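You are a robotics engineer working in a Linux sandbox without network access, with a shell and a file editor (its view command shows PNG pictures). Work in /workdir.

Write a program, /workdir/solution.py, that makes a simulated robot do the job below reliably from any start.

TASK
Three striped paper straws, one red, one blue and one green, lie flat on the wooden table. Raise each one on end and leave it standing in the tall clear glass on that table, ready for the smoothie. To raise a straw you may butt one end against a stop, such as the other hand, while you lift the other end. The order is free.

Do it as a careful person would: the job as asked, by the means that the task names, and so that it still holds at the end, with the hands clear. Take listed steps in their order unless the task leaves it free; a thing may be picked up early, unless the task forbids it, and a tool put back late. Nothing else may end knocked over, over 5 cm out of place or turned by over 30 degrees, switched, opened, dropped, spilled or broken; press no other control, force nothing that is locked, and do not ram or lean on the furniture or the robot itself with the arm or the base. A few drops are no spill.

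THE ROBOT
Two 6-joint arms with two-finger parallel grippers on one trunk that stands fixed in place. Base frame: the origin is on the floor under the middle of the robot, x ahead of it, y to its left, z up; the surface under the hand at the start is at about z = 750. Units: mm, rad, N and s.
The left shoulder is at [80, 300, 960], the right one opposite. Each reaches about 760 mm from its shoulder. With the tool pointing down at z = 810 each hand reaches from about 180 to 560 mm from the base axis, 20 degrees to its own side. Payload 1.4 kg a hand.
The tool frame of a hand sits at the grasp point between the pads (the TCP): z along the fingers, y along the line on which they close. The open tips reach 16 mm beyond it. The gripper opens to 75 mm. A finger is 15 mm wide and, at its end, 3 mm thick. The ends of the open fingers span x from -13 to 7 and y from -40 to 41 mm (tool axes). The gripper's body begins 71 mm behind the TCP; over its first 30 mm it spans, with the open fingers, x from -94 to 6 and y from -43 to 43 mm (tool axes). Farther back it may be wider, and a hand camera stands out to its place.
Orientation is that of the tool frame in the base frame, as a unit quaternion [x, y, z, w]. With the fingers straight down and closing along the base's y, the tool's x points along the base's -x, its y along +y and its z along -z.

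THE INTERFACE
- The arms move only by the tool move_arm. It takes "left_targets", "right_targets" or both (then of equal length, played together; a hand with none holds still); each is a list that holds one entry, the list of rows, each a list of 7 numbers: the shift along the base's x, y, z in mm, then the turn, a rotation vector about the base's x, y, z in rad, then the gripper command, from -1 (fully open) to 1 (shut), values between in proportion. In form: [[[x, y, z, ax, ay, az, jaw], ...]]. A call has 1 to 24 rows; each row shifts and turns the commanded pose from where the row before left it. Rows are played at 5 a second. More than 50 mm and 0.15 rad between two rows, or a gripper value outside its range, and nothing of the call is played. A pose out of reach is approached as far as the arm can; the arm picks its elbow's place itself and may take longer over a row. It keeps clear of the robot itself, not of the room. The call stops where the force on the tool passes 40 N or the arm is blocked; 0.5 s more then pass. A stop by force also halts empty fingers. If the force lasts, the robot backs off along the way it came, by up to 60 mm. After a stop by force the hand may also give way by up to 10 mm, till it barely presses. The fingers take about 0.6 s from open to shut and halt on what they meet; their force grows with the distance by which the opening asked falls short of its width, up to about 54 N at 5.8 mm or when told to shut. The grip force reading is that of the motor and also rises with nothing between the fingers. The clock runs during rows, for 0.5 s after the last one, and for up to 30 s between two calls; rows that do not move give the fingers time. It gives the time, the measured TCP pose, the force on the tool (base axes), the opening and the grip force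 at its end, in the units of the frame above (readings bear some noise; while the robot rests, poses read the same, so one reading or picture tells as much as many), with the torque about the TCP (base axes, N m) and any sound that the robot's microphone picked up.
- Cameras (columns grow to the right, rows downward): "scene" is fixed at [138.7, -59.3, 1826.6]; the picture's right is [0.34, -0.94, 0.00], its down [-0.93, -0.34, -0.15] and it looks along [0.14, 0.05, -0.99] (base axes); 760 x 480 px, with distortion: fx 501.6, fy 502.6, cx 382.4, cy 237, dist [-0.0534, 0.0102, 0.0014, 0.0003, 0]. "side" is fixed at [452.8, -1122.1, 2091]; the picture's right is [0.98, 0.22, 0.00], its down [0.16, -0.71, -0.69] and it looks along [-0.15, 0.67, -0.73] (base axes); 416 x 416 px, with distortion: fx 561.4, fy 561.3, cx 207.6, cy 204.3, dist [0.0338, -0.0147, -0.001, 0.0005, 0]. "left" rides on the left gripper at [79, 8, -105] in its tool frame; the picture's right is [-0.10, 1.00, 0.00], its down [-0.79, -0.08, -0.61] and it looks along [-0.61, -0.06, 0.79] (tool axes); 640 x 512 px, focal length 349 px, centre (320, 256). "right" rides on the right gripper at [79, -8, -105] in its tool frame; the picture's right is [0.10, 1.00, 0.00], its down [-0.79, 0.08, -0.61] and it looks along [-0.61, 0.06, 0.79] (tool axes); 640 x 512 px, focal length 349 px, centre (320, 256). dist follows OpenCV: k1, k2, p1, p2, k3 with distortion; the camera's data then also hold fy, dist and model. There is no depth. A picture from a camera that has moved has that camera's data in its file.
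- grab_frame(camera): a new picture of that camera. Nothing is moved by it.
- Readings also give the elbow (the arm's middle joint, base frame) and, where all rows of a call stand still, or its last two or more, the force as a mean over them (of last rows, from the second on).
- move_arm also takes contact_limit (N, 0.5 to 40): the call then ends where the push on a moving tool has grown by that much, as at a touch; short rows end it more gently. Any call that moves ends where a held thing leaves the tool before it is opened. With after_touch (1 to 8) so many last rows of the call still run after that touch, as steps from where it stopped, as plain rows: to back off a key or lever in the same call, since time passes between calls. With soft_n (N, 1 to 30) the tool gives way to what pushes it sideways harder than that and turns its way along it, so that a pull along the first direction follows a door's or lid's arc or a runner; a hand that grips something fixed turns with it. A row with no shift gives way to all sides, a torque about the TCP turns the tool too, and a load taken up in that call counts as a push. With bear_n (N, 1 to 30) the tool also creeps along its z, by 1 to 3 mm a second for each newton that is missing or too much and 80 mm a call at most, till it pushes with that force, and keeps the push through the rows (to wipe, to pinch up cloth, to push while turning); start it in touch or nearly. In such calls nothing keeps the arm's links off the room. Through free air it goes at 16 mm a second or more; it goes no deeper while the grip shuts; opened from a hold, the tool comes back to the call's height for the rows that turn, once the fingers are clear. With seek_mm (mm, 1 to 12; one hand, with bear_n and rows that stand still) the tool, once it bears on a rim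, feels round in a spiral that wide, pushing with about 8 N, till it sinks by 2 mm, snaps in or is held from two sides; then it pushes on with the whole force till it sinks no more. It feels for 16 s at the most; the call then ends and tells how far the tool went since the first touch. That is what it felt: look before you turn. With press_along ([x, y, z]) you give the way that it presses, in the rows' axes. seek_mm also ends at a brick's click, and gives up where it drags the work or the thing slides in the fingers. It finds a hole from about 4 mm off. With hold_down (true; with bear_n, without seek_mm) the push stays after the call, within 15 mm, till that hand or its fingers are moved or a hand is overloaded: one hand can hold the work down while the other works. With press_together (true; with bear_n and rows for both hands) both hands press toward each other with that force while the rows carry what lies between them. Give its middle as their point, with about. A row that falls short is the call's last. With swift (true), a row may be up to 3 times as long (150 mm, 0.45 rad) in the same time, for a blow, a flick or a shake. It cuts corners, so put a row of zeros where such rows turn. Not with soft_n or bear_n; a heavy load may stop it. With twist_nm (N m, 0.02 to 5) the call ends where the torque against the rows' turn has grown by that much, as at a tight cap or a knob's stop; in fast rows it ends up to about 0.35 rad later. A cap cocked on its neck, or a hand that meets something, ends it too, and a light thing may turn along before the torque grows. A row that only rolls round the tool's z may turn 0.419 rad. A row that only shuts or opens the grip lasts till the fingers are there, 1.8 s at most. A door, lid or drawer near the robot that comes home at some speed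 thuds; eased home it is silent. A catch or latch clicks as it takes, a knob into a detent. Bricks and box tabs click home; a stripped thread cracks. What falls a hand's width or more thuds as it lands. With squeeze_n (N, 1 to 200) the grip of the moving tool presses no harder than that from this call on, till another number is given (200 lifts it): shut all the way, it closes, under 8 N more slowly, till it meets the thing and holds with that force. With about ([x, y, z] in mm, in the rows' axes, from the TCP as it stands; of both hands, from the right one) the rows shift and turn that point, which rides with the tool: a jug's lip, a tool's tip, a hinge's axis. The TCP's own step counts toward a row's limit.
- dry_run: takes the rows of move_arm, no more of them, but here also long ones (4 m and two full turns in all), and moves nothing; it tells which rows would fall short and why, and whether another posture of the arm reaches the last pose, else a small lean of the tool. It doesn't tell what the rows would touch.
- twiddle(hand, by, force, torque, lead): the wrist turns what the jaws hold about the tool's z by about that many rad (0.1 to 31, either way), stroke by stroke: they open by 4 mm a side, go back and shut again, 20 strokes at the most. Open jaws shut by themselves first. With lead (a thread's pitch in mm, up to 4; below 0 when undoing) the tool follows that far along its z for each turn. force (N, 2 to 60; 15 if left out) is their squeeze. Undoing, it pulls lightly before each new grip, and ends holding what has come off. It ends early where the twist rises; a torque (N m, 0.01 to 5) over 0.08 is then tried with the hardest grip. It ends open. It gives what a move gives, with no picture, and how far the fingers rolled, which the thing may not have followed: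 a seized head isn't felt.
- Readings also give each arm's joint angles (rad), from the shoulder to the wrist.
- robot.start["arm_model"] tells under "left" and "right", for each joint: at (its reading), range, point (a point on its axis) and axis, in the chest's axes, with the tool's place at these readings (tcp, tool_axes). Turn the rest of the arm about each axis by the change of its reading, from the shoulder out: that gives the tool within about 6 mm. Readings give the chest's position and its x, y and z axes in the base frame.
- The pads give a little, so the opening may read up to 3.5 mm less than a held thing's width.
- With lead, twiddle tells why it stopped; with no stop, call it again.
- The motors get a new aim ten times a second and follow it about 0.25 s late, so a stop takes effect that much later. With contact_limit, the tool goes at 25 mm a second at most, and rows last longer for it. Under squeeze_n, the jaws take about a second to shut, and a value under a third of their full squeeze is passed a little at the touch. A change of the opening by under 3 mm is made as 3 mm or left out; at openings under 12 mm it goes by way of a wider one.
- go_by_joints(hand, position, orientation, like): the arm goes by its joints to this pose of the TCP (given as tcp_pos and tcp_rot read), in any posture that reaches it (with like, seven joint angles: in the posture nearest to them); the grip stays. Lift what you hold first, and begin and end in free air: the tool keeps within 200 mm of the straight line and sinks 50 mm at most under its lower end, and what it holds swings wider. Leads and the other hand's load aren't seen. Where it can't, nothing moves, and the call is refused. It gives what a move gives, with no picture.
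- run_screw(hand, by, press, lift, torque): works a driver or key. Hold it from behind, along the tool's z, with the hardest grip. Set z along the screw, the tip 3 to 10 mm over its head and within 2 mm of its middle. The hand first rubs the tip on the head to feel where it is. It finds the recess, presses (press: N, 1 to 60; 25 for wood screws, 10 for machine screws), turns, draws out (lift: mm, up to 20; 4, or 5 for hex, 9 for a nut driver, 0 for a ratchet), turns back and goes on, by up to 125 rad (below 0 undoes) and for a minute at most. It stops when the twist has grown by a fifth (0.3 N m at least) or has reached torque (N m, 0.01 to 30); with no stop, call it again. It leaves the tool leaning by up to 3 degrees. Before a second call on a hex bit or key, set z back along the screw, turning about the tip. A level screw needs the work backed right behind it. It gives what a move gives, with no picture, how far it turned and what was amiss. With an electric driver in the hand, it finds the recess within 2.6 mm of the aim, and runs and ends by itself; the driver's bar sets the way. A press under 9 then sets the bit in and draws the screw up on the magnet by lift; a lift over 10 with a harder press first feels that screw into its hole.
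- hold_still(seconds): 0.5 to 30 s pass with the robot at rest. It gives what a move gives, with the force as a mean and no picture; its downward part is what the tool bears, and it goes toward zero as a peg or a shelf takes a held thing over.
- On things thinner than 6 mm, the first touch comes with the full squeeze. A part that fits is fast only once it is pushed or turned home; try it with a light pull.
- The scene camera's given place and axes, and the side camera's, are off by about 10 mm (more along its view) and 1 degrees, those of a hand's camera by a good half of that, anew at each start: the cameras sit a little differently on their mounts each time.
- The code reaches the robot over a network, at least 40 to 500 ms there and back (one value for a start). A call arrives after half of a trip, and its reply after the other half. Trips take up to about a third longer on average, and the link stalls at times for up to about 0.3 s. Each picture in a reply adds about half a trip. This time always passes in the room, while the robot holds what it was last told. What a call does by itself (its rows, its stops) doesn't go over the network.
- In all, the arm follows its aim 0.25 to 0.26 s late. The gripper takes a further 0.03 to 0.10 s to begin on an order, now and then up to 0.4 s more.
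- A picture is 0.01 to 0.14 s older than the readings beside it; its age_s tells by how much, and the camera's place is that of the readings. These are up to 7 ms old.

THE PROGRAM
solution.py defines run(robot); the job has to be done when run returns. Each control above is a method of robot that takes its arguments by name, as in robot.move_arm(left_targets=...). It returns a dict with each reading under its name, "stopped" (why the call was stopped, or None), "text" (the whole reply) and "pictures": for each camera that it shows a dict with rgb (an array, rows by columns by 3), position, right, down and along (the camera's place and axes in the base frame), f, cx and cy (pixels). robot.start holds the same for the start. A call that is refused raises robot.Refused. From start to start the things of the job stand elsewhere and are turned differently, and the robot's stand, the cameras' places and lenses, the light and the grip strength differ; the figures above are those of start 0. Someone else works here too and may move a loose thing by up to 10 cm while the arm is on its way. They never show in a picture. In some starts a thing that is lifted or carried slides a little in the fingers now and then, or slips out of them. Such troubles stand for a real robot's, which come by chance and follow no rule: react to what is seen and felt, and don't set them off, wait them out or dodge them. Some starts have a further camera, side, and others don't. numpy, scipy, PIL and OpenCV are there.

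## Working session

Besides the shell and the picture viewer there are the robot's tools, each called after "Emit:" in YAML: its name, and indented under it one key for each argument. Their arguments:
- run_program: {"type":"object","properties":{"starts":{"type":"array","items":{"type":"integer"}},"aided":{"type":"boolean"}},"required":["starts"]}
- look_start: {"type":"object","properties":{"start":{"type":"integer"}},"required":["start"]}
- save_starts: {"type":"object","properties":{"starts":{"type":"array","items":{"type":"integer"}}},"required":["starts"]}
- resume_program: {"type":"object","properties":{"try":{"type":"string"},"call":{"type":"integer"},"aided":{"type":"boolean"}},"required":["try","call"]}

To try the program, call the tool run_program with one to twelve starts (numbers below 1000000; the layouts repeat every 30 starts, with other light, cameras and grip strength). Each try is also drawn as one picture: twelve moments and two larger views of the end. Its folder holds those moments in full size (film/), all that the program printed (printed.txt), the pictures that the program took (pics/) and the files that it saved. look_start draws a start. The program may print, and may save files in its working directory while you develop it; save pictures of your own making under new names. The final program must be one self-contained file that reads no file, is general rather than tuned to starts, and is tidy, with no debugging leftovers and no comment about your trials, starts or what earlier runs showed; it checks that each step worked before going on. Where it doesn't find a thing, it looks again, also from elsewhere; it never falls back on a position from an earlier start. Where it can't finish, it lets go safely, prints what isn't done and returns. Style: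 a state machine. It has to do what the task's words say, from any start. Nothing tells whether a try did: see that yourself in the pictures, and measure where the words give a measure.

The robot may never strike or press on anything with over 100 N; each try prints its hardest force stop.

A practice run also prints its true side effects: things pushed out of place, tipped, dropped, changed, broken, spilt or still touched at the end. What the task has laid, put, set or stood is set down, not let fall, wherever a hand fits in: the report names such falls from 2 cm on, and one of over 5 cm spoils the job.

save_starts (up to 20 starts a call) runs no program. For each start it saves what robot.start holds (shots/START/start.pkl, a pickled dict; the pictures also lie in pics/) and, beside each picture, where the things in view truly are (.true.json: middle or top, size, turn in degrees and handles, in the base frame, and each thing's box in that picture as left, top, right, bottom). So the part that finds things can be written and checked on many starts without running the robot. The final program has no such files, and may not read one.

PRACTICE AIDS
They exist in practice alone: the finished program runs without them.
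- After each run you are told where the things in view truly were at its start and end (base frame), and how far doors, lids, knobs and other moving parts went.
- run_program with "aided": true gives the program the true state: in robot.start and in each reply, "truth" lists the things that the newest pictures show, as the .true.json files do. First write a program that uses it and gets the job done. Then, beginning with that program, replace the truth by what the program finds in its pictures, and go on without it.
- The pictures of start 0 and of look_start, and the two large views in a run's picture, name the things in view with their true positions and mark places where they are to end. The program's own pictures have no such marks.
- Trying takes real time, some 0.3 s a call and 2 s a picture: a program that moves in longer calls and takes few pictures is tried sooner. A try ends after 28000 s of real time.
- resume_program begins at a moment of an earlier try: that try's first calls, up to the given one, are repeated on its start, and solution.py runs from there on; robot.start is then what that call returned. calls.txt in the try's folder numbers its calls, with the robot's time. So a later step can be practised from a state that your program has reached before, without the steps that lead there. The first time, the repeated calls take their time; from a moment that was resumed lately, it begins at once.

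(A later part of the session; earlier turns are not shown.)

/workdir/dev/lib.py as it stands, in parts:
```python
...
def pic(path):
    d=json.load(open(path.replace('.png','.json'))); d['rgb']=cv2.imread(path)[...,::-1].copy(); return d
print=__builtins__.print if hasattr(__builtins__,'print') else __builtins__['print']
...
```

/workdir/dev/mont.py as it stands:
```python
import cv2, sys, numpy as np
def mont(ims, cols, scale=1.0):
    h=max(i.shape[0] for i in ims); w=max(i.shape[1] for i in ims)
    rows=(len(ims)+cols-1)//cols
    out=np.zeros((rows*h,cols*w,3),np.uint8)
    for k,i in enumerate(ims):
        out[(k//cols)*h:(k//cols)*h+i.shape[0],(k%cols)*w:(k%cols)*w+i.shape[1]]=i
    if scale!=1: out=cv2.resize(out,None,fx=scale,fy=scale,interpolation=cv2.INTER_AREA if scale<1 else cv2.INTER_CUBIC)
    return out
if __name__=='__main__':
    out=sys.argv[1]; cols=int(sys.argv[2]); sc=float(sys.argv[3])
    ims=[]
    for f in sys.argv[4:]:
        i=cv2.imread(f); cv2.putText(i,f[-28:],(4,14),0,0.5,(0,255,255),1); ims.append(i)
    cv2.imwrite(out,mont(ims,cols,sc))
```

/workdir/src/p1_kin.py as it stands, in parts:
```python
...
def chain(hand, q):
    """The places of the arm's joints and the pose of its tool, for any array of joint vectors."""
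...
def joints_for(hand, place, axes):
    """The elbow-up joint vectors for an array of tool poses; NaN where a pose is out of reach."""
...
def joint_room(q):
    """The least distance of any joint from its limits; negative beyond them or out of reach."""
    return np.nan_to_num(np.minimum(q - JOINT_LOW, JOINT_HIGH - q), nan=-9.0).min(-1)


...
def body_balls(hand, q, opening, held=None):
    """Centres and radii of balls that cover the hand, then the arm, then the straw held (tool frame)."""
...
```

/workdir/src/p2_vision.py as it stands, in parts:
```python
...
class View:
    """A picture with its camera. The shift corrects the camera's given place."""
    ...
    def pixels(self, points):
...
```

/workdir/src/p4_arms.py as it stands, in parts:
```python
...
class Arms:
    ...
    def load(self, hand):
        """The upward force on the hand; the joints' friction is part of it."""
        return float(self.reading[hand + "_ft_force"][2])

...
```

```bash
cd /workdir && cat src/p4_arms.py; sed -n 1,300p src/p5_job.py
```

```text
# ---------------------------------------------------------------- moving

SQUEEZE, TOUCH_FORCE = 10.0, 10.0
ROWS_PER_CALL = 24


class Setback(Exception):
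    """A step has not worked."""


class Arms:
    """The robot's two arms with what they were last told and what they hold."""

    def __init__(self, robot):
        self.robot, self.reading = robot, robot.start
        self.aim = {hand: self.pose(hand) for hand in SIDE}
        self.opening = {hand: self.gap(hand) for hand in SIDE}
        self.held = dict.fromkeys(SIDE)
        self.camera_shift = dict.fromkeys(SIDE)

    def pose(self, hand):
        return (np.array(self.reading[hand + "_tcp_pos"], float),
                Rotation.from_quat(self.reading[hand + "_tcp_rot"]).as_matrix())

    def gap(self, hand):
        return float(self.reading[hand + "_opening"])

    def has_straw(self, hand):
        return self.opening[hand] == 0.0 and 2.0 < self.gap(hand) < 8.0

    def balls(self, hand):
        return body_balls(hand, joints_for(hand, *self.pose(hand)), self.gap(hand), self.held[hand])

    def calibrate(self, hand, picture):
        if self.camera_shift[hand] is None and self.gap(hand) > 60.0:
            self.camera_shift[hand] = camera_correction(View(picture), self.pose(hand), self.gap(hand))

    def picture(self, camera):
        return self.robot.grab_frame(camera=camera)["pictures"][camera]

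    def view(self, hand):
        picture = self.picture(hand)
        self.calibrate(hand, picture)
        shift = self.camera_shift[hand]
        return View(picture, 0.0 if shift is None else self.pose(hand)[1] @ shift)

    def play(self, hand, places, axes, **options):
        """Send the hand through these poses, one a row."""
        jaw = float(np.clip(1.0 - 2.0 * self.opening[hand] / FULL_OPENING, -1.0, 1.0))
        lag = np.linalg.norm(self.pose(hand)[0] - self.aim[hand][0])
        places, axes = np.r_[[self.aim[hand][0]], places], np.r_[[self.aim[hand][1]], axes]
        rows = np.c_[np.diff(places, axis=0), rotvec(axes[1:] @ np.swapaxes(axes[:-1], -1, -2)),
                     np.full(len(places) - 1, jaw)]
        for part in np.array_split(rows, -(-len(rows) // ROWS_PER_CALL)):
            try:
                self.reading = self.robot.move_arm(**{hand + "_targets": [part.tolist()]}, **options)
                stopped = self.reading["stopped"]
            except self.robot.Refused as refusal:
                stopped = refusal
            if stopped:
                self.aim[hand] = self.pose(hand)
                raise Setback(f"the {hand} arm stopped: {stopped}")
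        self.aim[hand] = (places[-1], axes[-1])
        open("lag.txt", "a").write(f"{self.reading['time_s']} {hand} {self.pose(hand)[0]} lag {places[-1] - self.pose(hand)[0]} F {self.reading[hand + '_ft_force']} gap {self.gap(hand)}\n")  # DEV
        if np.linalg.norm(self.pose(hand)[0] - places[-1]) > min(lag + 35.0, 60.0):
            self.aim[hand] = self.pose(hand)
            raise Setback(f"the {hand} arm fell short")
        if any(self.held[side] is not None and not self.has_straw(side) for side in SIDE):
            raise Setback("the straw has left the fingers")

    def grip(self, hand, opening):
        self.opening[hand] = opening
        place, axes = self.aim[hand]
        self.play(hand, [place] * 2, [axes] * 2, squeeze_n=SQUEEZE)

    def shift(self, hand, shift, spin=np.zeros(3), step=20.0):
        """Move the hand in a straight line and turn it evenly."""
        count = int(max(np.linalg.norm(shift) / step, np.linalg.norm(spin) / 0.06)) + 1
        shares = np.arange(1, count + 1)[:, None] / count
        place, axes = self.aim[hand]
        self.play(hand, place + shares * shift, turn(shares * spin) @ axes)

    def reach(self, hand, pose, step=20.0, tries=3, lever=40.0, within=2.0):
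        """Move in a straight line till the readings show this pose; the lever weighs a miss in angle."""
        for attempt in range(tries):
            place, axes = self.pose(hand)
            shift, spin = pose[0] - place, rotvec(pose[1] @ axes.T)
            if attempt and max(np.linalg.norm(shift), lever * np.linalg.norm(spin)) < within:
                return
            share = 0.8 if attempt else 1.0
            self.shift(hand, share * shift, share * spin, step)

    def load(self, hand):
        """The upward force on the hand; the joints' friction is part of it."""
        return float(self.reading[hand + "_ft_force"][2])

    def touch_down(self, hand, place):
        """Lower the hand to a place at the table, no further than till the table is felt, then ease the push."""
        firm = max(self.load(hand), 0.0) + TOUCH_FORCE
        lead = (self.aim[hand][0] - self.pose(hand)[0])[2]
        note(f"   hover F {self.load(hand)}")  # DEV
        self.shift(hand, place - self.pose(hand)[0] - 3.0 * UP, step=5.0)
        for attempt in range(4):
            miss = place - self.pose(hand)[0]
            note(f"   again {-miss} F {self.load(hand)}")  # DEV
            if self.load(hand) > firm or attempt and miss[2] > -1.0:
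                break
            self.shift(hand, level(miss) / 2 - 3.0 * UP)
        overdrive = lead - (self.aim[hand][0] - self.pose(hand)[0])[2]
        if self.load(hand) > TOUCH_FORCE / 2:
            self.shift(hand, overdrive * (1.0 - 0.3 * TOUCH_FORCE / self.load(hand)) * UP)
        note(f"   overdrive {overdrive:.1f}")  # DEV

    def feel_down(self, hand, most):
        """Lower the hand in short steps till it no longer follows or is borne up, then ease the push."""
        heights, firm = [self.pose(hand)[0][2]], max(self.load(hand), 0.0) + 1.5 * TOUCH_FORCE
        for _ in range(int(most / 4.0)):
            self.shift(hand, -4.0 * UP)
            heights.append(self.pose(hand)[0][2])
            if self.load(hand) > firm or len(heights) > 3 and heights[-3] - heights[-1] < 2.0:
                self.shift(hand, 6.0 * UP)
                break
        note(f"   felt {np.diff(heights)} F {self.reading[hand + '_ft_force']}")  # DEV

    def travel(self, hand, pose, room):
        """Go to a pose by a way that is clear of the room and of the other arm."""
        start, goal = joints_for(hand, *self.aim[hand]), joints_for(hand, *pose)
        if np.isnan(start).any():
            start = joints_for(hand, *self.pose(hand))
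        if np.isnan(start).any() or np.isnan(goal).any():
            raise Setback(f"a pose of the {hand} arm is out of reach")
        if np.abs(goal - start).max() < 0.02:
            return
        room = replace(room, other_arm=self.balls(OTHER[hand]))
        opening = max(self.opening[hand], self.gap(hand))
        for margin in (40.0, 25.0, 12.0):
            path = plan_path(hand, start, goal, room, opening, self.held[hand], margin)
            if path is not None:
                break
        else:
            raise Setback(f"the {hand} arm has no clear way")
        for a, b in zip(path, path[1:]):
            self.play(hand, *joint_leg(hand, a, b))
        if np.linalg.norm(self.pose(hand)[0] - pose[0]) > 18.0:
            self.aim[hand] = self.pose(hand)


def joint_leg(hand, start, goal):
    """The poses, one a row, of an eased straight line in joint space."""
    for count in range(2, 400):
        shares = np.linspace(0.0, 1.0, count + 1)
        shares -= 0.7 * np.sin(2 * np.pi * shares) / (2 * np.pi)
        places, axes = tool_pose(hand, start + shares[:, None] * (goal - start))
        if (np.linalg.norm(np.diff(places, axis=0), axis=1).max() < 42.0
                and np.linalg.norm(rotvec(axes[1:] @ np.swapaxes(axes[:-1], -1, -2)), axis=1).max() < 0.14
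                and np.diff(shares).max() * np.abs(goal - start).max() < 0.16):
            break
    return places[1:], axes[1:]


# ---------------------------------------------------------------- the job

MOST_SETBACKS, MOST_SEARCHES, MOST_STEPS = 24, 3, 220
RING_STRENGTH = 0.06


class State(Enum):
    SURVEY = auto()
    INSPECT = auto()
    SEARCH = auto()
    CHOOSE = auto()
    APPROACH = auto()
    GRASP = auto()
    LAY_DOWN = auto()
    CARRY = auto()
    ALIGN = auto()
    LOWER = auto()
    RELEASE = auto()
    CHECK = auto()
    RECOVER = auto()
    FINISH = auto()


def parked_pose(hand):
    return tool_pose(hand, np.array([1.25 * SIDE[hand], -0.1, 1.7, 1.2, 0.0, 0.0]))


def waiting_pose(hand):
    """A pose over the table's side from which the hand does not hide the glass."""
    return tool_pose(hand, np.array([0.05 * SIDE[hand], 0.3, 1.55, 1.25, 0.0, 0.0]))


def unseen_length(sighting):
    return max(STRAW_LENGTH - sighting.span - 2 * END_MARGIN, 0.0)


def runs_along(points, straw, within):
    return segment_distance(points, straw.at(-40.0), straw.at(STRAW_LENGTH + 40.0)).max() < within


class Job:
    """The state machine. Each state is the method of its name and returns the next state."""

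    def __init__(self, robot):
        self.arms = Arms(robot)
        for hand in SIDE:
            self.arms.calibrate(hand, robot.start["pictures"][hand])
        self.scene_shift = np.zeros(3)
        self.scene_errors = [np.zeros(3)]
        self.rim = None
        self.standing = {}
        self.confirmed = set()
        self.lying = []
        self.failed = []
        self.doubted = []
        self.shunned = []
        self.setbacks = self.inspections = self.searches = self.carries = 0
        self.searched = False
        self.hand = self.colour = self.target = self.plan = self.descent = None
        self.insertions = self.wood_room = self.rim_seen = None
        self.find_glass(View(robot.start["pictures"]["scene"]))

    def run(self):
        state = State.SURVEY
        for _ in range(MOST_STEPS):
            if state is State.FINISH or self.setbacks > MOST_SETBACKS:
                break
            note(f"[{self.arms.reading['time_s']:.0f}] {state.name}")  # DEV
            try:
                state = getattr(self, state.name.lower())()
            except (Setback, ValueError) as setback:
                print(f"{state.name.lower()}: {setback}")
                self.setbacks += 1
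                state = State.RECOVER
        self.finish()

    # ---- what is known of the table

    @property
    def held(self):
        return self.arms.held[self.hand]

    @property
    def room(self):
        things = [found.straw.points(2)[:, 0].max() for found in self.lying]
        if self.rim is None:
            return Room(wall_x=max([750.0] + things))
        standing = tuple(straw.shifted(self.rim) for straw in self.standing.values())
        return Room(self.rim, standing, max([750.0, self.rim[0] + 70.0] + things))

    @property
    def others(self):
        return [found.straw for found in self.lying if found is not self.target]

    @property
    def missing(self):
        return [colour for colour in COLOURS if colour not in self.confirmed]

    def scene(self):
        return View(self.arms.picture("scene"), self.scene_shift)

    def behind_arms(self, view, points, margin=0.0):
        """Whether an arm stands between the camera and each point."""
        balls = [self.arms.balls(hand) for hand in SIDE]
        return np.any([blocked(view.place, points, centres, radii + margin) for centres, radii in balls], axis=0)

    def find_glass(self, view):
        rim, strength = ring_search(view, TABLE_MIDDLE + GLASS_HEIGHT * UP, TABLE_REACH)
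        found = strength > RING_STRENGTH and not self.behind_arms(view, rim[None])[0]
        note(f"   ring {rim} {strength:.3f} {found}")  # DEV
        if found:
            self.rim = rim
        return found

    def glass_has_moved(self, view):
        before = self.rim
        return self.find_glass(view) and np.linalg.norm(self.rim - before) > 15.0

    def note_lying(self, view, doubted=()):
        """Add the straws in this picture that are not yet known; a hidden part is put where it would be hidden."""
        for found in sorted(lying_straws(view), key=lambda found: -found.stripes):
            note(f"   lying {found.straw.end} {found.straw.far_end} n{found.stripes} c{found.contrast:.2f}")  # DEV
            seen = np.linspace(*found.seen, 12)
            if any(runs_along(seen, old.straw, 12.0) for old in self.lying):
                continue
            if self.rim is not None and self.room.in_line_with_glass(view.place, seen).mean() > 0.85:
                note("      ignored")  # DEV
                continue
            if not found.whole:
                if len(self.lying) >= len(self.missing) or any(runs_along(seen, s, 30.0) for s in doubted):
                    note("      ignored")  # DEV
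                    continue
                options = [found.straw, found.straw.shifted(-unseen_length(found) * found.straw.way)]
                unseen = [(self.room.hides(view.place, option.points(20)) | ~view.shows(option.points(20))).sum()
                          for option in options]
                found.straw = options[int(np.argmax(unseen))]
            self.lying.append(found)

    def shift_scene(self, shift):
        """Give all that the scene camera has shown this correction."""
        change, self.scene_shift = shift - self.scene_shift, shift
        self.rim = None if self.rim is None else self.rim + change
        for found in self.lying:
            found.straw = found.straw.shifted(change)

    def settle_scene(self):
        """Correct the scene camera by all that the hands' cameras have shown of its error."""
        self.shift_scene(np.median(self.scene_errors, axis=0))

    def note_standing(self, view, rim, colours):
        """Look for these straws in the glass and keep their places, counted from the rim."""
        guess = Straw(rim + (STRAW_LENGTH - GLASS_DEPTH) * UP, -UP)
        for colour in colours:
            for found in straws_near(view, guess, 30.0, 0.42, colour, least=7):
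                straw = found.straw.shifted(-rim)
                crossing = straw.at(-straw.end[2] / straw.way[2])
                foot = crossing - straw.way * GLASS_DEPTH / straw.way[2]
                note(f"   standing? {colour} n{found.stripes} top {straw.end} cross {crossing} foot {foot} seen {found.seen[:, 2] - rim[2]}")  # DEV
                if (np.linalg.norm(crossing) < RIM_RADIUS + 12.0 and straw.way[2] < -0.85
                        and 5.0 < found.seen[0, 2] - rim[2] < 75.0 and found.seen[1, 2] < rim[2] - 15.0):
                    self.standing[colour] = Straw(foot - straw.way * STRAW_LENGTH, straw.way)
                    self.confirmed.add(colour)
                    break

    def see_rim(self, view):
        """The rim as the watching hand sees it. The view is set upright by it, as the hand's readings are not true."""
        found = self.rim_seen and rim_from_near(view, self.rim_seen[0], 25.0) or rim_from_near(view, self.rim, 130.0)
        if not found:
            self.shunned.append(view.place)
            raise Setback("the rim is not in view")
        self.rim_seen = found
        view.set_upright(*found)
        return found[0]

    def watch_from(self, hand, pose):
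        """Go to a watching pose, then turn the hand about its camera till the rim shows where it was meant to."""
        arms, self.rim_seen = self.arms, None
        arms.opening[hand] = FULL_OPENING
        arms.travel(hand, pose, self.room)
        rim = self.see_rim(arms.view(hand))
        if np.linalg.norm(level(rim - self.rim)) < 50.0:
            self.scene_errors.append(self.scene_shift + level(rim - self.rim))
        place, axes = arms.pose(hand)
        meant = unit((self.rim - pose[0]) @ pose[1] - CAMERA_PLACE)
        spin = turn_between(axes @ meant, unit(rim - place - axes @ CAMERA_PLACE))
        aimed = turn(spin) @ pose[1]
        aimed = (pose[0] + (pose[1] - aimed) @ CAMERA_PLACE, aimed)
        note(f"   aim off {np.degrees(spin @ axes)}")  # DEV
        q, room = joints_for(hand, *aimed), replace(self.room, other_arm=arms.balls(OTHER[hand]))
        if np.linalg.norm(spin) > 0.08 and joint_room(q) > 0.03 and room.clearance(hand, q, FULL_OPENING) > 20.0:
            arms.travel(hand, aimed, self.room)

    def park(self):
        """Swing both arms out of the scene camera's way, first the one that holds nothing near the glass."""
        for hand in sorted(SIDE, key=lambda hand: hand == self.hand):
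            if self.rim is None and self.arms.pose(hand)[0][2] < RIM_Z + 70.0:
                self.arms.shift(hand, (RIM_Z + 90.0 - self.arms.pose(hand)[0][2]) * UP)
            self.arms.travel(hand, parked_pose(hand), self.room)

    # ---- states

    def survey(self):
        """Find the glass and the lying straws with the scene camera."""
        self.park()
        self.settle_scene()
        view = self.scene()
        self.lying, self.target, self.searched = [], None, False
        if not self.find_glass(view):
            self.rim = None
            return State.SEARCH
        self.wood_room = bare_wood(view)
        self.note_lying(view, self.doubted)
        if self.lying:
            return State.CHOOSE
        return State.INSPECT if self.missing else State.FINISH

    def inspect(self):
        """Look into the glass from further sides, as one straw may hide another."""
        self.inspections += 1
        hand = list(SIDE)[self.inspections % 2]
        pose, cost = plan_watch(hand, self.room, shunned=self.shunned)
        if np.isfinite(cost):
            self.watch_from(hand, pose)
            view = self.arms.view(hand)
            self.note_standing(view, self.see_rim(view), COLOURS)
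            self.shunned.append(view.place)
            self.park()
        if not self.missing:
            return State.FINISH
        return State.INSPECT if self.inspections % 4 else State.SEARCH

    def search(self):
        """Look over the table with the hands' cameras for what the scene camera does not show."""
        self.searches, self.searched = self.searches + 1, True
        if self.searches > MOST_SEARCHES:
            return State.FINISH
        for hand in SIDE:
            self.arms.opening[hand] = FULL_OPENING
            for swing, pitch in product((0.0, -0.6), (1.75, 1.35, 0.95)):
                q = np.array([swing * SIDE[hand], 0.15, 1.35, min(pitch, 1.5), 0.0, 0.0])
                q[2] += pitch - q[3]
                self.arms.travel(hand, tool_pose(hand, q), self.room)
                view = self.arms.view(hand)
                if self.rim is None:
                    found = rim_from_near(view, TABLE_MIDDLE + GLASS_HEIGHT * UP, 400.0)
                    self.rim = found and view.on_plane(found[0], RIM_Z * UP, UP)
                self.note_lying(view)
            self.park()
        self.wood_room = self.wood_room or bare_wood(self.scene())
        return State.CHOOSE if self.lying and self.rim is not None else State.SURVEY

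    def choose(self):
        """Take the straw that is easiest, by a grasp that has not failed before."""
        self.insertions = insertion_costs(self.room)
        options = []
        for self.target in self.lying:
            for grasp in plan_grasps(self.target.straw, self.others, self.room, self.insertions):
                repeats = sum(hand == grasp.hand and np.linalg.norm(point - grasp.point) < 20.0
                              for hand, point in self.failed)
                if repeats < 3:
                    options.append((grasp.cost + 2.5 * repeats + 8.0 * (self.target.stripes < 11), grasp, self.target))
        if not options:
            self.target = None
            return State.SEARCH
        _, self.plan, self.target = min(options, key=lambda option: option[0])
        self.hand, self.colour = self.plan.hand, None
        self.failed.append((self.hand, self.plan.point))
        g = self.plan; note(f"   plan {g.hand} at {g.point} way {g.straw.way} pitch {np.degrees(g.pitch):.0f} tilt {np.degrees(g.tilt):.0f} over {g.overhang} relay {g.relay} cost {g.cost:.1f}")  # DEV
        return State.APPROACH

    def approach(self):
        """Come down on the straw, measuring it anew at each height."""
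        arms, hand = self.arms, self.hand
        arms.opening[hand] = FULL_OPENING
        arms.travel(hand, plan_first_look(self.plan, self.room), self.room)
        expected = self.plan.straw
        self.doubted.append(expected)
        straw = self.see_lying(50.0, 0.2)
        self.doubted.pop()
        self.confirm_scene()
        if self.target.whole and not self.searched:
            self.shift_scene(self.scene_shift + level(straw.at(self.plan.overhang) - expected.at(self.plan.overhang)))
            self.scene_errors.append(self.scene_shift)
        self.adapt_grasp(straw)

        arms.opening[hand] = GRASP_OPENING
        arms.travel(hand, self.plan.pose(62.0), self.room)
        self.plan.straw = self.see_lying(22.0, 0.12)
        if self.glass_has_moved(self.scene()):
            raise Setback("the glass has been moved")
        arms.reach(hand, self.plan.pose(24.0), step=12.0)
        self.plan.straw = self.see_lying(12.0, 0.1)
        return State.GRASP

    def see_lying(self, width, angle):
        """The straw that is to be grasped, as the hand's own camera sees it."""
        guess, view = self.plan.straw, self.arms.view(self.hand)
        sightings = [found for found in straws_near(view, guess, width, angle, self.colour, lying=True)
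                     if abs(found.seen[:, 2].mean() - TABLE_Z) < 32.0 and found.straw.way @ guess.way > np.cos(angle + 0.15)]
        if not sightings:
```

```bash
cd /workdir && sed -n 300,600p src/p5_job.py; ls runs/019_start72 runs/019_start72/film; tail -45 runs/019_start72/calls.txt | cut -c1-250
```

```text
        if not sightings:
            raise Setback("the straw is not where it was seen")
        found = min(sightings, key=lambda found: segment_distance(found.seen, guess.at(-60.0), guess.at(260.0)).sum()
                    - found.stripes)
        self.colour, straw = found.colour, found.straw
        expected = (guess.end - straw.end) @ straw.way
        before, after = end_beyond(view, found.seen[0], -straw.way), end_beyond(view, found.seen[1], straw.way)
        if before is not None:
            slide = END_MARGIN - before
        elif after is not None:
            slide = END_MARGIN + found.span + after - STRAW_LENGTH
        else:
            slide = np.clip(expected, -unseen_length(found), 0.0)
        if self.target.whole and abs(slide - expected) > width + 10.0:
            raise Setback("the straw's end is not where it was seen")
        point, way = straw.at(slide + self.plan.overhang), unit(level(straw.way))
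        note(f"   seen {found.colour} n{found.stripes} m{found.misfit:.2f} moved {point - self.plan.point} slide {slide:.1f}/{expected:.1f} slope {np.degrees(straw.way[2]):.1f} yaw {np.degrees(np.cross(guess.way, way)[2]):.1f} z {point[2]:.1f}")  # DEV
        return Straw(point - way * self.plan.overhang, way)

    def confirm_scene(self):
        """Check that neither the glass nor a lying straw in plain view has been moved."""
        view = self.scene()
        if self.glass_has_moved(view):
            raise Setback("the glass has been moved")
        for found in self.lying:
            points = found.straw.points(20)
            hidden = self.behind_arms(view, points, 15.0) | self.room.hides(view.place, points)
            if found.whole and not self.searched and hidden.mean() < 0.4:
                again = trace_straw(view, found.straw, None, (-60.0, STRAW_LENGTH + 60.0))
                if not again or segment_distance(laid_flat(view, again).seen, points[0], points[-1]).max() > 10.0:
                    raise Setback("a straw has been moved")

    def adapt_grasp(self, straw):
        """Plan the grasp again for the straw as it is now known."""
        grasps = plan_grasps(straw, self.others, self.room, self.insertions, [self.hand], [False])
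        grasps = [grasp for grasp in grasps if abs(grasp.overhang - self.plan.overhang) < 40.0]
        if not grasps:
            raise Setback("the straw cannot be taken from this side")
        self.plan = min(grasps, key=lambda grasp: grasp.cost + abs(grasp.pitch - self.plan.pitch) * 3.0)

    def grasp(self):
        """Set the finger tips lightly on the table round the straw, pinch it and lift it."""
        arms, hand = self.arms, self.hand
        arms.reach(hand, self.plan.pose(9.0), step=8.0, within=2.5)
        arms.touch_down(hand, self.plan.pose()[0])
        note(f"   touch miss {arms.pose(hand)[0] - self.plan.pose()[0]} F {arms.reading[hand + '_ft_force']}")  # DEV
        arms.grip(hand, 0.0)
        note(f"   closed {arms.gap(hand)} F {arms.reading[hand + '_finger_force']} load {arms.load(hand)} z {(arms.pose(hand)[0] - self.plan.pose()[0])[2]:.1f}")  # DEV
        if not arms.has_straw(hand):
            raise Setback("the fingers have missed the straw")
        arms.held[hand], self.carries = self.plan.held, 0
        self.standing.pop(self.colour, None)
        self.confirmed.discard(self.colour)
        out = way_out(self.plan.straw, self.room)
        if out.any():
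            arms.shift(hand, 26.0 * UP, step=8.0)
            arms.shift(hand, out, step=12.0)
            arms.shift(hand, (LIFT_HEIGHT - 16.0) * UP)
        else:
            arms.shift(hand, (LIFT_HEIGHT + 10.0) * UP, step=12.0)
        self.lying = [found for found in self.lying if found is not self.target]
        self.failed.pop()
        self.settle_scene()
        self.see_held()
        return State.LAY_DOWN if self.plan.relay else State.CARRY

    def see_held(self):
        """Measure how the straw lies in the fingers, where enough of it shows."""
        pose, view = self.arms.pose(self.hand), self.arms.view(self.hand)
        for found in straws_near(view, self.held.in_base(pose), 10.0, 0.15, self.colour, least=5):
            straw = found.straw.in_tool(pose)
            pinch = straw.at((FINGER_TIP - straw.end) @ straw.way)
            note(f"   held n{found.stripes} pinch {pinch} way {np.degrees(straw.way[1:])} first {(FINGER_TIP - straw.end) @ straw.way:.1f} gap {self.arms.gap(self.hand)}")  # DEV
            if np.linalg.norm(pinch - FINGER_TIP) < 12.0:
                overhang = (FINGER_TIP - self.held.end) @ self.held.way
                self.arms.held[self.hand] = Straw(pinch * [1.0, 0.0, 1.0] - overhang * straw.way, straw.way)
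                return

    def lay_down(self):
        """Lay the straw flat where it can be taken well."""
        arms, hand = self.arms, self.hand
        self.glass_has_moved(self.scene())
        pose = plan_laying(hand, self.held, self.others, self.room, self.insertions, self.wood_room)
        if pose is None:
            raise Setback("there is no place to lay the straw")
        note(f"   lay at {self.held.in_base(pose)}")  # DEV
        arms.travel(hand, (pose[0] + LIFT_HEIGHT * UP, pose[1]), self.room)
        if self.glass_has_moved(self.scene()):
            return State.LAY_DOWN
        arms.reach(hand, (pose[0] + 25.0 * UP, pose[1]), step=12.0, tries=2)
        arms.feel_down(hand, 56.0)
        arms.held[hand] = None
        arms.grip(hand, RELEASE_OPENING)
        arms.shift(hand, LIFT_HEIGHT * UP, step=12.0)
        return State.SURVEY

    def carry(self):
        """Turn the straw upright over the glass and bring the other hand's camera to watch it."""
        arms, hand, watcher = self.arms, self.hand, OTHER[self.hand]
        self.carries += 1
        if not self.find_glass(self.scene()):
            arms.travel(hand, waiting_pose(hand), self.room)
            self.find_glass(self.scene())
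        cost, self.descent, pose = plan_insertion(hand, self.held, self.room, self.shunned)
        if not np.isfinite(cost):
            return State.LAY_DOWN
        d = self.descent; note(f"   descent {np.degrees([d.facing, d.sector, d.slant])} cost {d.cost:.1f}/{cost:.1f} watch {pose[0] + pose[1] @ CAMERA_PLACE - self.rim} x {pose[1][:, 0]}")  # DEV
        arms.travel(hand, self.descent_pose(DEPTHS[0]), self.room)
        self.see_held()
        self.watch_from(watcher, pose)
        return State.ALIGN

    def descent_pose(self, depth):
        places, axes = self.descent.poses(self.held, self.rim, [depth])
        return places[0], axes[0]

    def align(self):
        """Bring the straw's tip over its place in the mouth of the glass, correcting after each look."""
        arms, hand = self.arms, self.hand
        self.see_upright(45.0, 0.25, first_look=True)
        room = replace(self.room, other_arm=arms.balls(OTHER[hand]))
        descents = plan_descents(hand, self.held, room, self.descent.facing + np.radians(np.arange(-30, 31, 10)))
        if not descents:
            self.carries += 1
            raise Setback("the straw cannot go in from here")
        self.descent = min(descents, key=lambda descent: descent.cost + 6.0 * (descent.facing - self.descent.facing) ** 2)
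        d = self.descent; note(f"   descent {np.degrees([d.facing, d.sector, d.slant])} cost {d.cost:.1f}")  # DEV
        if np.linalg.norm(level(self.descent_pose(DEPTHS[0])[0] - arms.pose(hand)[0])) > 25.0:
            arms.travel(hand, self.descent_pose(DEPTHS[0]), self.room)
            self.see_upright(25.0, 0.15)
        for _ in range(4):
            self.step_to(DEPTHS[1])
            self.see_upright(18.0, 0.12)
            if self.miss(DEPTHS[1]) < 6.0:
                return State.LOWER
        raise Setback("the straw does not come to its line")

    def lower(self):
        """Lower the straw along its line till it is felt to stand on the bottom."""
        for depth in DEPTHS[2:-2]:
            self.step_to(depth)
            self.see_inside()
            if self.miss(depth) > 5.0:
                self.step_to(depth)
        self.step_to(DEPTHS[-2], tries=1)
        spare = self.hand_room(self.arms.pose(self.hand)) - 3.0
        self.arms.feel_down(self.hand, np.clip(spare, GLASS_DEPTH - DEPTHS[-2], GLASS_DEPTH - DEPTHS[-2] + 24.0))
        note(f"   tip depth {self.rim[2] - self.held.in_base(self.arms.pose(self.hand)).far_end[2]:.1f} spare {spare:.1f}")  # DEV
        return State.RELEASE

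    def hand_room(self, pose):
        q = joints_for(self.hand, *pose)
        gap = replace(self.room, standing=()).clearance(self.hand, q, RELEASE_OPENING, self.held, at_glass=True)
        return gap if joint_room(q) > 0.02 else 0.0

    def step_to(self, depth, tries=3):
        if self.hand_room(self.descent_pose(depth)) < 2.0:
            raise Setback("the hand has no room to lower the straw")
        self.arms.reach(self.hand, self.descent_pose(depth), step=10.0, tries=tries, lever=160.0, within=2.5)

    def miss(self, depth):
        """How far the straw's tip, or its part at the rim, is aside from where it should be."""
        along = np.array([STRAW_LENGTH, STRAW_LENGTH - max(depth, 0.0)])
        wanted = self.held.in_base(self.descent_pose(depth)).at(along)
        note(f"      miss {depth} {(self.held.in_base(self.arms.pose(self.hand)).at(along) - wanted).ravel()}")  # DEV
        return np.linalg.norm(level(self.held.in_base(self.arms.pose(self.hand)).at(along) - wanted), axis=1).max()

    def upright(self):
        """The held straw as the readings place it: tip first and counted from the rim."""
        return self.held.in_base(self.arms.pose(self.hand)).flipped().shifted(-self.rim)

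    def see_upright(self, width, angle, first_look=False):
        """Measure the straw above the glass. A miss in height is first put down to the arm's readings."""
        view = self.arms.view(OTHER[self.hand])
        rim, expected = self.see_rim(view), self.upright()
        sightings = straws_near(view, expected.shifted(rim), width, angle, self.colour, least=8)
        if first_look:
            self.note_standing(view, rim, [colour for colour in COLOURS if colour != self.colour])
            sightings = sightings or straws_near(view, expected.shifted(self.rim), width, angle, self.colour, least=8)
        if not sightings:
            self.shunned.append(view.place)
            raise Setback("the held straw is not in view")
        straw = sightings[0].straw.shifted(-rim)
        rise = min(straw.end[2] - expected.end[2], 25.0 if first_look else 5.0)
        note(f"   upright n{sightings[0].stripes} m{sightings[0].misfit:.2f} rise {straw.end[2] - expected.end[2]:.1f} seen rim {rim}")  # DEV
        tip = straw.at((expected.end[2] + rise - straw.end[2]) / straw.way[2])
        if first_look:
            self.adopt(Straw(tip, straw.way), self.rim[2] - np.clip(rise, -25.0, 16.0))
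        else:
            self.adopt(Straw(tip, unit(straw.way + expected.way)), self.rim[2])

    def see_inside(self):
        """Measure the straw in the glass, only across the view: its distance does not show well there."""
        view, (rim, axis) = self.arms.view(OTHER[self.hand]), self.rim_seen
        view.set_upright(rim, axis)
        guess = self.upright().shifted(rim)
        for found in straws_near(view, guess, 16.0, 0.12, self.colour, least=8)[:1]:
            first, last = view.on_plane(found.seen, guess.end, frame(guess.way, view.place - guess.middle)[:, 2])
            way = unit(last - first)
            note(f"   inside n{found.stripes} m{found.misfit:.2f} first {(first - guess.end) @ way:.1f} depth off {(found.seen - [first, last]).mean(0)}")  # DEV
            self.adopt(Straw(first + way * ((guess.end - first) @ way) - rim, way), self.rim[2])

    def adopt(self, straw, rim_height):
        """Put the held straw and the rim where the readings must have them for the straw to stand as seen."""
        pose = self.arms.pose(self.hand)
        pinch = self.held.in_base(pose).at((FINGER_TIP - self.held.end) @ self.held.way)
        tip = pinch + straw.way * (rim_height + straw.end[2] - pinch[2]) / straw.way[2]
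        before = self.rim  # DEV
        self.rim = tip - straw.end
        self.arms.held[self.hand] = Straw(tip, straw.way).flipped().in_tool(pose)
        note(f"      tip {straw.end} lean {np.degrees(straw.way[:2])} rim {self.rim} d{self.rim - before} over {(FINGER_TIP - self.held.end) @ self.held.way:.1f} way {np.degrees(self.held.way[1:])}")  # DEV

    def release(self):
        """Let go of the straw, which now rests on the bottom, and draw the fingers back."""
        arms, hand = self.arms, self.hand
        self.standing[self.colour], arms.held[hand] = self.descent.left_standing(), None
        arms.grip(hand, RELEASE_OPENING)
        arms.shift(hand, self.descent.withdrawal(), step=8.0)
        return State.CHECK

    def check(self):
        """See which straws stand in the glass."""
        self.arms.travel(self.hand, parked_pose(self.hand), self.room)
        view = self.arms.view(OTHER[self.hand])
        self.note_standing(view, self.see_rim(view), COLOURS)
        note(f"   in the glass: {list(self.confirmed)}")  # DEV
        return State.SURVEY

    def recover(self):
        """Back out of whatever the hand was doing, with the straw if it is still held."""
        arms, hand = self.arms, self.hand
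        if hand is None:
            return State.SURVEY
        if not arms.has_straw(hand):
            arms.held[hand] = None
        if self.held is None and arms.gap(hand) < RELEASE_OPENING - 4.0:
            arms.grip(hand, RELEASE_OPENING)
        place, axes = arms.pose(hand)
        if self.held is None:
            if place[2] < TABLE_Z + 75.0:
                arms.shift(hand, (TABLE_Z + 85.0 - place[2]) * -axes[:, 2] / -axes[2, 2], step=12.0)
            elif self.descent and self.rim is not None and np.linalg.norm(place - self.rim) < 110.0:
                arms.shift(hand, self.descent.withdrawal(), step=8.0)
            return State.SURVEY
        tip = self.held.in_base((place, axes)).far_end
        if place[2] > self.rim[2] and self.descent and self.room.glass_distance(tip) < 20.0:
            for depth in DEPTHS[DEPTHS < self.rim[2] - tip[2]][::-1]:
                arms.reach(hand, self.descent_pose(depth), step=10.0, tries=1)
        elif place[2] < TABLE_Z + 60.0:
            arms.shift(hand, (TABLE_Z + 85.0 - place[2]) * UP, step=12.0)
        arms.travel(OTHER[hand], parked_pose(OTHER[hand]), self.room)
        return State.LAY_DOWN if self.plan.relay or self.carries >= 3 else State.CARRY

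    def finish(self):
        """Leave nothing in the hands and the hands clear; say what is not done."""
        for step in (self.put_away, self.put_away, self.park, self.park):
            try:
                step()
            except (Setback, ValueError) as setback:
                print(f"finish: {setback}")
        missing = ", ".join(self.missing)
        print(f"Not seen standing in the glass: {missing}." if missing else "All straws stand in the glass.")

    def put_away(self):
        if self.recover() is not State.SURVEY:
            self.lay_down()


def run(robot):
    np.set_printoptions(precision=1, suppress=True, linewidth=250)  # DEV
    Job(robot).run()
runs/019_start72:
calls.txt
film
film.png
lag.txt
log.txt
pics
printed.txt
solution.py

runs/019_start72/film:
00_0s.png
01_17s.png
02_36s.png
03_56s.png
04_82s.png
05_99s.png
06_117s.png
07_150s.png
08_170s.png
09_194s.png
10_235s.png
11_281s.png
154 214.6 s move_arm
155 215.3 s move_arm
156 216.1 s move_arm
157 216.9 s move_arm
158 218.0 s move_arm
159 219.8 s move_arm
160 220.9 s move_arm
161 223.1 s move_arm
162 227.2 s move_arm
163 227.3 s grab_frame
164 231.6 s move_arm
165 235.4 s move_arm
166 235.4 s grab_frame
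167 242.0 s move_arm
168 246.4 s move_arm
169 248.2 s move_arm
170 248.2 s grab_frame
171 248.7 s grab_frame
172 250.7 s move_arm
173 251.8 s move_arm
174 253.0 s move_arm
175 254.1 s move_arm
176 255.3 s move_arm
177 256.4 s move_arm
178 257.5 s move_arm
179 258.6 s move_arm
180 259.8 s move_arm
181 261.1 s move_arm
182 262.4 s move_arm
183 263.6 s move_arm
184 264.8 s move_arm
185 266.0 s move_arm
186 267.1 s move_arm
187 268.3 s move_arm
188 269.4 s move_arm
189 270.6 s move_arm
190 271.8 s move_arm
191 273.0 s move_arm
192 274.1 s move_arm
193 275.2 s move_arm
194 276.3 s move_arm
195 277.5 s move_arm
196 278.6 s move_arm
197 279.9 s move_arm
198 281.0 s move_arm
```

View /workdir/runs/019_start72/film.png

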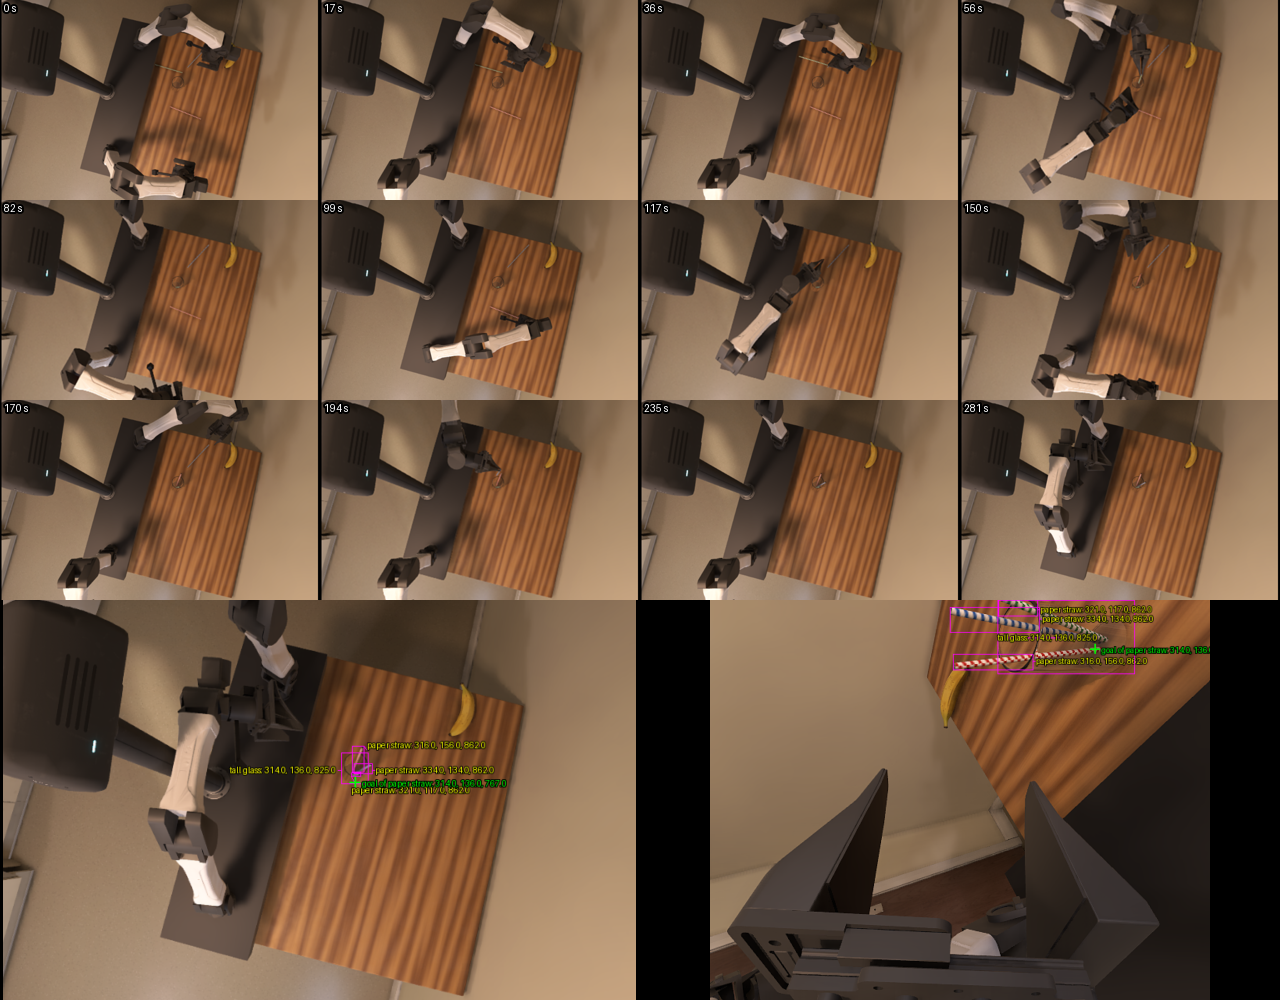

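```bash
cd /workdir && grep -n -B12 -A12 "INSPECT" runs/019_start72/log.txt | cut -c1-200 | head -80; ls runs/019_start72/pics | tail; cat dev/lib.py
```

```text
153-      tip [  6.3  -0.2 -79.3] lean [2.2 0.1] rim [304.8 126.5 908.2] d[-0.1  0.   0. ] over 18.1 way [ 4.5 10.2]
154-      miss 80.0 [ 1.3 -0.2  0.7  0.8 -0.1  0.7]
155-   felt [-4.8 -4.  -3.9 -5.1 -2.6 -0.5 -0.6] F [0.4, -0.1, -1.1]
156-   tip depth 136.6 spare 39.8
157-[217] RELEASE
158-[220] CHECK
159-      rim fits [([2.5, -1.3], 0.82), ([2.5, -1.3], 0.82), ([2.5, -1.3], 0.82)]
160-   standing? red n22 top [ 5.6 39.9 60.3] cross [ 3.9 28.9  0. ] foot [   0.1    4.2 -136. ] seen [  55.  -136.7]
161-   standing? green n21 top [ 11.3 -38.1  61.7] cross [  7.1 -29.7   0. ] foot [  -2.   -11.3 -136. ] seen [  56.3 -118.9]
162-   in the glass: ['red', 'green']
163-[227] SURVEY
164-   ring [309. 136. 900.] 0.104 True
165:[235] INSPECT
166-      rim fits [([1.6, 0.1], 0.74), ([1.6, 0.1], 0.74), ([5.2, 1.1], 0.68), ([5.0, -1.3], 0.61)]
167-   aim off [-0.8  2.2 -0.7]
168-      rim fits [([1.7, -0.0], 0.72), ([1.7, -0.0], 0.72)]
169-   standing? red n21 top [ 8.  34.8 51.5] cross [ 6.4 27.   0. ] foot [   2.3    6.5 -136. ] seen [  46.1 -129.1]
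170-   standing? green n20 top [ 13.6 -31.2  57.6] cross [ 10. -23.   0.] foot [   1.6   -3.5 -136. ] seen [  52.2 -131.6]
171-   standing? blue n19 top [42.5  0.8 52.3] cross [33.   0.4  0. ] foot [   8.5   -0.6 -136. ] seen [  46.9 -110. ]
172-!! inspect: the right arm fell short
173-[251] RECOVER
174-[251] SURVEY
175-!! survey: the right arm fell short
176-[252] RECOVER
177-[252] SURVEY
171_right.json
171_right.png
187_right.json
187_right.png
191_scene.json
191_scene.png
196_right.json
196_right.png
197_right.json
197_right.png
import sys,time,glob,os
DBG=[]
sys.path.insert(0,'/workdir/dev')
for f in sorted(glob.glob('/workdir/src/p*.py')): exec(compile(open(f).read(),f,'exec'))
from common import load, ends, overlay
from mont import mont
import pickle, json
np.set_printoptions(precision=2,suppress=True,linewidth=200)
def truth_straws(t):
    out={}
    for c,th in zip(('red','blue','green'),[x for x in t if 'straw' in x['name']]):
        e=ends(th); out[c]=Straw(e[0],unit(e[1]-e[0]))
    return out
def truth_rim(t):
    g=[x for x in t if 'glass' in x['name']][0]; return np.array(g['centre'][:2]+[900.])
def pic(path):
    d=json.load(open(path.replace('.png','.json'))); d['rgb']=cv2.imread(path)[...,::-1].copy(); return d
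print=__builtins__.print if hasattr(__builtins__,'print') else __builtins__['print']
def note(t): print(t)
```

```bash
cd /workdir && cat > t17.py <<'EOF'
exec(open('dev/lib.py').read())
d=json.load(open('runs/019_start72/pics/197_right.json')); print({k:v for k,v in d.items()})
d=json.load(open('runs/019_start72/pics/171_right.json')); print({k:v for k,v in d.items()})
EOF
python3 t17.py; ls runs/019_start72/pics | tail -20; cat src/p2_vision.py | sed -n 1,110p
```

```text
{'position': [128.5, 27.3, 1103.6], 'right': [-0.4309, -0.3444, -0.8341], 'down': [-0.7552, 0.6436, 0.1244], 'along': [0.4939, 0.6835, -0.5375], 'f': 349.4, 'cx': 320.0, 'cy': 256.0, 'age_s': 0.054}
{'position': [261.7, -79.2, 1090.1], 'right': [-0.009, 0.5151, 0.857], 'down': [0.8675, -0.4222, 0.2629], 'along': [0.4973, 0.746, -0.4431], 'f': 349.4, 'cx': 320.0, 'cy': 256.0, 'age_s': 0.041}
158_left.json
158_left.png
161_right.json
161_right.png
162_right.json
162_right.png
166_right.json
166_right.png
169_right.json
169_right.png
171_right.json
171_right.png
187_right.json
187_right.png
191_scene.json
191_scene.png
196_right.json
196_right.png
197_right.json
197_right.png
# ---------------------------------------------------------------- seeing

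# How much darker than the white paper each stripe is in log red, green and blue.
STRIPE_SHADE = {"red": unit([0.21, 0.66, 0.72]), "green": unit([0.63, 0.41, 0.66]), "blue": unit([0.74, 0.59, 0.32])}
END_MARGIN = (STRAW_LENGTH - (STRIPE_COUNT - 1) * STRIPE_PITCH) / 2


def shade_of(colour):
    """The shade of a colour's stripes; grey if the colour is not known."""
    return STRIPE_SHADE.get(colour, unit([1.0, 1.0, 1.0])).astype(np.float32)


def colour_of(shade):
    return max(COLOURS, key=lambda colour: shade @ STRIPE_SHADE[colour])


def of_colour(shades, colour):
    """Which of these stripes have the colour and are like the others that have it."""
    own = np.array([colour_of(shade) == colour for shade in shades])
    return own & (unit(shades) @ unit(np.median(shades[own], axis=0)) > np.cos(0.16)) if own.any() else own


class View:
    """A picture with its camera. The shift corrects the camera's given place."""

    def __init__(self, picture, shift=0.0):
        self.rgb = np.asarray(picture["rgb"])
        self.shade = np.log(self.rgb.astype(np.float32) + 14.0)
        self.grey = self.shade.mean(-1)
        self.place = np.asarray(picture["position"], float) + shift
        self.axes = frame(np.asarray(picture["right"], float), np.asarray(picture["along"], float))
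        self.focal = np.array([picture["f"], picture.get("fy", picture["f"])], float)
        self.centre = np.array([picture["cx"], picture["cy"]], float) - 0.5
        self.lens = np.asarray(picture.get("dist", np.zeros(5)), float)

    def pixels(self, points):
        local = (points - self.place) @ self.axes
        flat = local[..., :2] / np.maximum(local[..., 2:], 1e-3)
        x, y = np.clip(flat[..., 0], -1.5, 1.5), np.clip(flat[..., 1], -1.5, 1.5)
        k1, k2, p1, p2, k3 = self.lens
        r = x * x + y * y
        gain = 1 + r * (k1 + r * (k2 + r * k3))
        bent = [x * gain + 2 * p1 * x * y + p2 * (r + 2 * x * x), y * gain + p1 * (r + 2 * y * y) + 2 * p2 * x * y]
        return np.stack(bent, -1) * self.focal + self.centre

    def shows(self, points, margin=1.0):
        at = self.pixels(points)
        return ((at >= margin) & (at <= np.array(self.grey.shape[::-1]) - 1 - margin)).all(-1)

    def sample(self, points, image):
        """The image at a two-dimensional grid of points."""
        at = self.pixels(points).astype(np.float32)
        return cv2.remap(image, at[..., 0], at[..., 1], cv2.INTER_CUBIC, borderMode=cv2.BORDER_REPLICATE)

    def on_plane(self, points, origin, normal):
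        """Where the lines of sight through the points meet a plane."""
        rays = points - self.place
        return self.place + rays * ((origin - self.place) @ normal / (rays @ normal))[..., None]

    def set_upright(self, point, axis):
        """Correct the camera's pose by a turn about the point, so that what it saw along this axis is vertical."""
        correction = turn(turn_between(axis, UP))
        self.place, self.axes = point + correction @ (self.place - point), correction @ self.axes


def level_grid(middle, reach, step):
    x, y = np.meshgrid(np.arange(-reach[0], reach[0], step), np.arange(-reach[1], reach[1], step), indexing="ij")
    return middle + np.stack([x, y, np.zeros(x.shape)], -1)


def peak_offset(values, index):
    """Where the parabola through a peak and its two neighbours has its top, from the peak."""
    if not 0 < index < len(values) - 1:
        return 0.0
    before, top, after = values[index - 1:index + 2]
    return float(np.clip(0.5 * (after - before) / max(2 * top - before - after, 1e-9), -0.5, 0.5))


def stripe_wave(image, step, periods=3):
    """The strength of stripes that follow one another along the image's rows."""
    half = int(periods * STRIPE_PITCH / step / 2)
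    along = np.arange(-half, half + 1)
    window = np.cos(along * np.pi / (2 * half + 2)) ** 2
    wave = np.exp(2j * np.pi * along * step / STRIPE_PITCH)
    kernel = 2 * window * (wave - np.average(wave, weights=window)) / window.sum()
    fine, broad = (cv2.getGaussianKernel(2 * int(3 / step) + 1, width / step) for width in (0.6, 1.0))
    strength = np.hypot(*(cv2.sepFilter2D(image, cv2.CV_32F, part, fine) for part in (kernel.real, kernel.imag)))
    return cv2.sepFilter2D(strength, cv2.CV_32F, np.ones(1), broad)


def thin_stripes(image, step):
    """The strength of stripes that lie in a band no wider than a straw, with diminishing returns."""
    strength = stripe_wave(image, step)
    aside = int(round(7.0 / step))
    above, below = np.roll(strength, aside, 0), np.roll(strength, -aside, 0)
    flanks = 0.5 * np.minimum(above, below) + 0.25 * (above + below)
    return np.sqrt(strength + 0.01) - np.sqrt(flanks + 0.01)


@dataclass
class Sighting:
    """A straw found in a picture. Its end is worked out from the first stripe seen."""
    straw: Straw
    stripes: int
    span: float
    colour: str
    contrast: float = 0.0  # DEV
    misfit: float = 0.0  # DEV

    @property
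```

View /workdir/start0/pics/000_side.png

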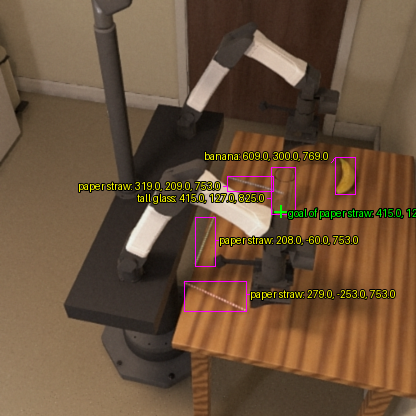

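```bash
cd /workdir && cat > t17.py <<'EOF'
exec(open('dev/lib.py').read())
def ray(v,px):
    # undistort
    K=np.array([[v.focal[0],0,v.centre[0]],[0,v.focal[1],v.centre[1]],[0,0,1]])
    p=cv2.undistortPoints(np.array([[px]],float),K,v.lens)[0,0]
    return v.axes@np.r_[p,1]
d=json.load(open('runs/019_start72/pics/197_right.json'))
# tool pose from camera
cam=np.array([d['right'],d['down'],d['along']]).T
tc=np.array([[0.10,1.0,0],[-0.79,0.08,-0.61],[-0.61,0.06,0.79]]).T
from scipy.linalg import polar
R=polar(cam@np.linalg.inv(tc))[0]
P=np.array([155.2,131.2,1046.3])
q=joints_for('right',P,R); print('q',q, joint_room(q))
print({k:v for k,v in chain('right',q).items()})
c,r=body_balls('right',q,75.)
v=View(pic('runs/019_start72/pics/191_scene.png'))
img=v.rgb[...,::-1].copy()
img=cv2.resize(img,None,fx=2,fy=2)
for x in (-100,-50,0):
  for z in (856,1000,1150,1300):
    p=v.pixels(np.array([x,0,z]))*2+1
    cv2.circle(img,tuple(int(a) for a in p),3,(0,255,255),-1)
    cv2.putText(img,f"{x},{z}",(int(p[0])+4,int(p[1])+(x+50)//4),0,0.35,(0,255,255))
for cc,rr in zip(c,r):
    p=v.pixels(cc)*2+1
    cv2.circle(img,tuple(int(a) for a in p),int(rr*v.focal[0]*2/((cc-v.place)@v.axes[:,2])),(0,255,0),1)
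cv2.imwrite('v/a.png',img)
v=View(pic('start0/pics/000_side.png'))
img=cv2.resize(v.rgb[...,::-1].copy(),None,fx=2,fy=2)
for x in (-100,-50,0):
  for z in (856,1000,1150,1300):
    p=v.pixels(np.array([x,0,z]))*2+1
    cv2.circle(img,tuple(int(a) for a in p),3,(0,255,255),-1)
cv2.imwrite('v/b.png',img)
EOF
python3 t17.py
```

```text
q [ 1.7   0.74  0.9   1.42 -1.04 -0.26] 0.1116464444416092
{'shoulder': array([  57.45, -280.16,  960.  ]), 'elbow': array([  34.77, -103.37, 1154.74]), 'knuckle': array([  34.23,  -99.13, 1214.59]), 'wrist': array([   3.12,  143.26, 1197.16]), 'motor': array([  -6.21,  216.03, 1128.48]), 'place': array([ 155.2,  131.2, 1046.3]), 'axes': array([[ 0.25, -0.46,  0.85],
       [-0.96, -0.25,  0.15],
       [ 0.15, -0.85, -0.5 ]])}
```

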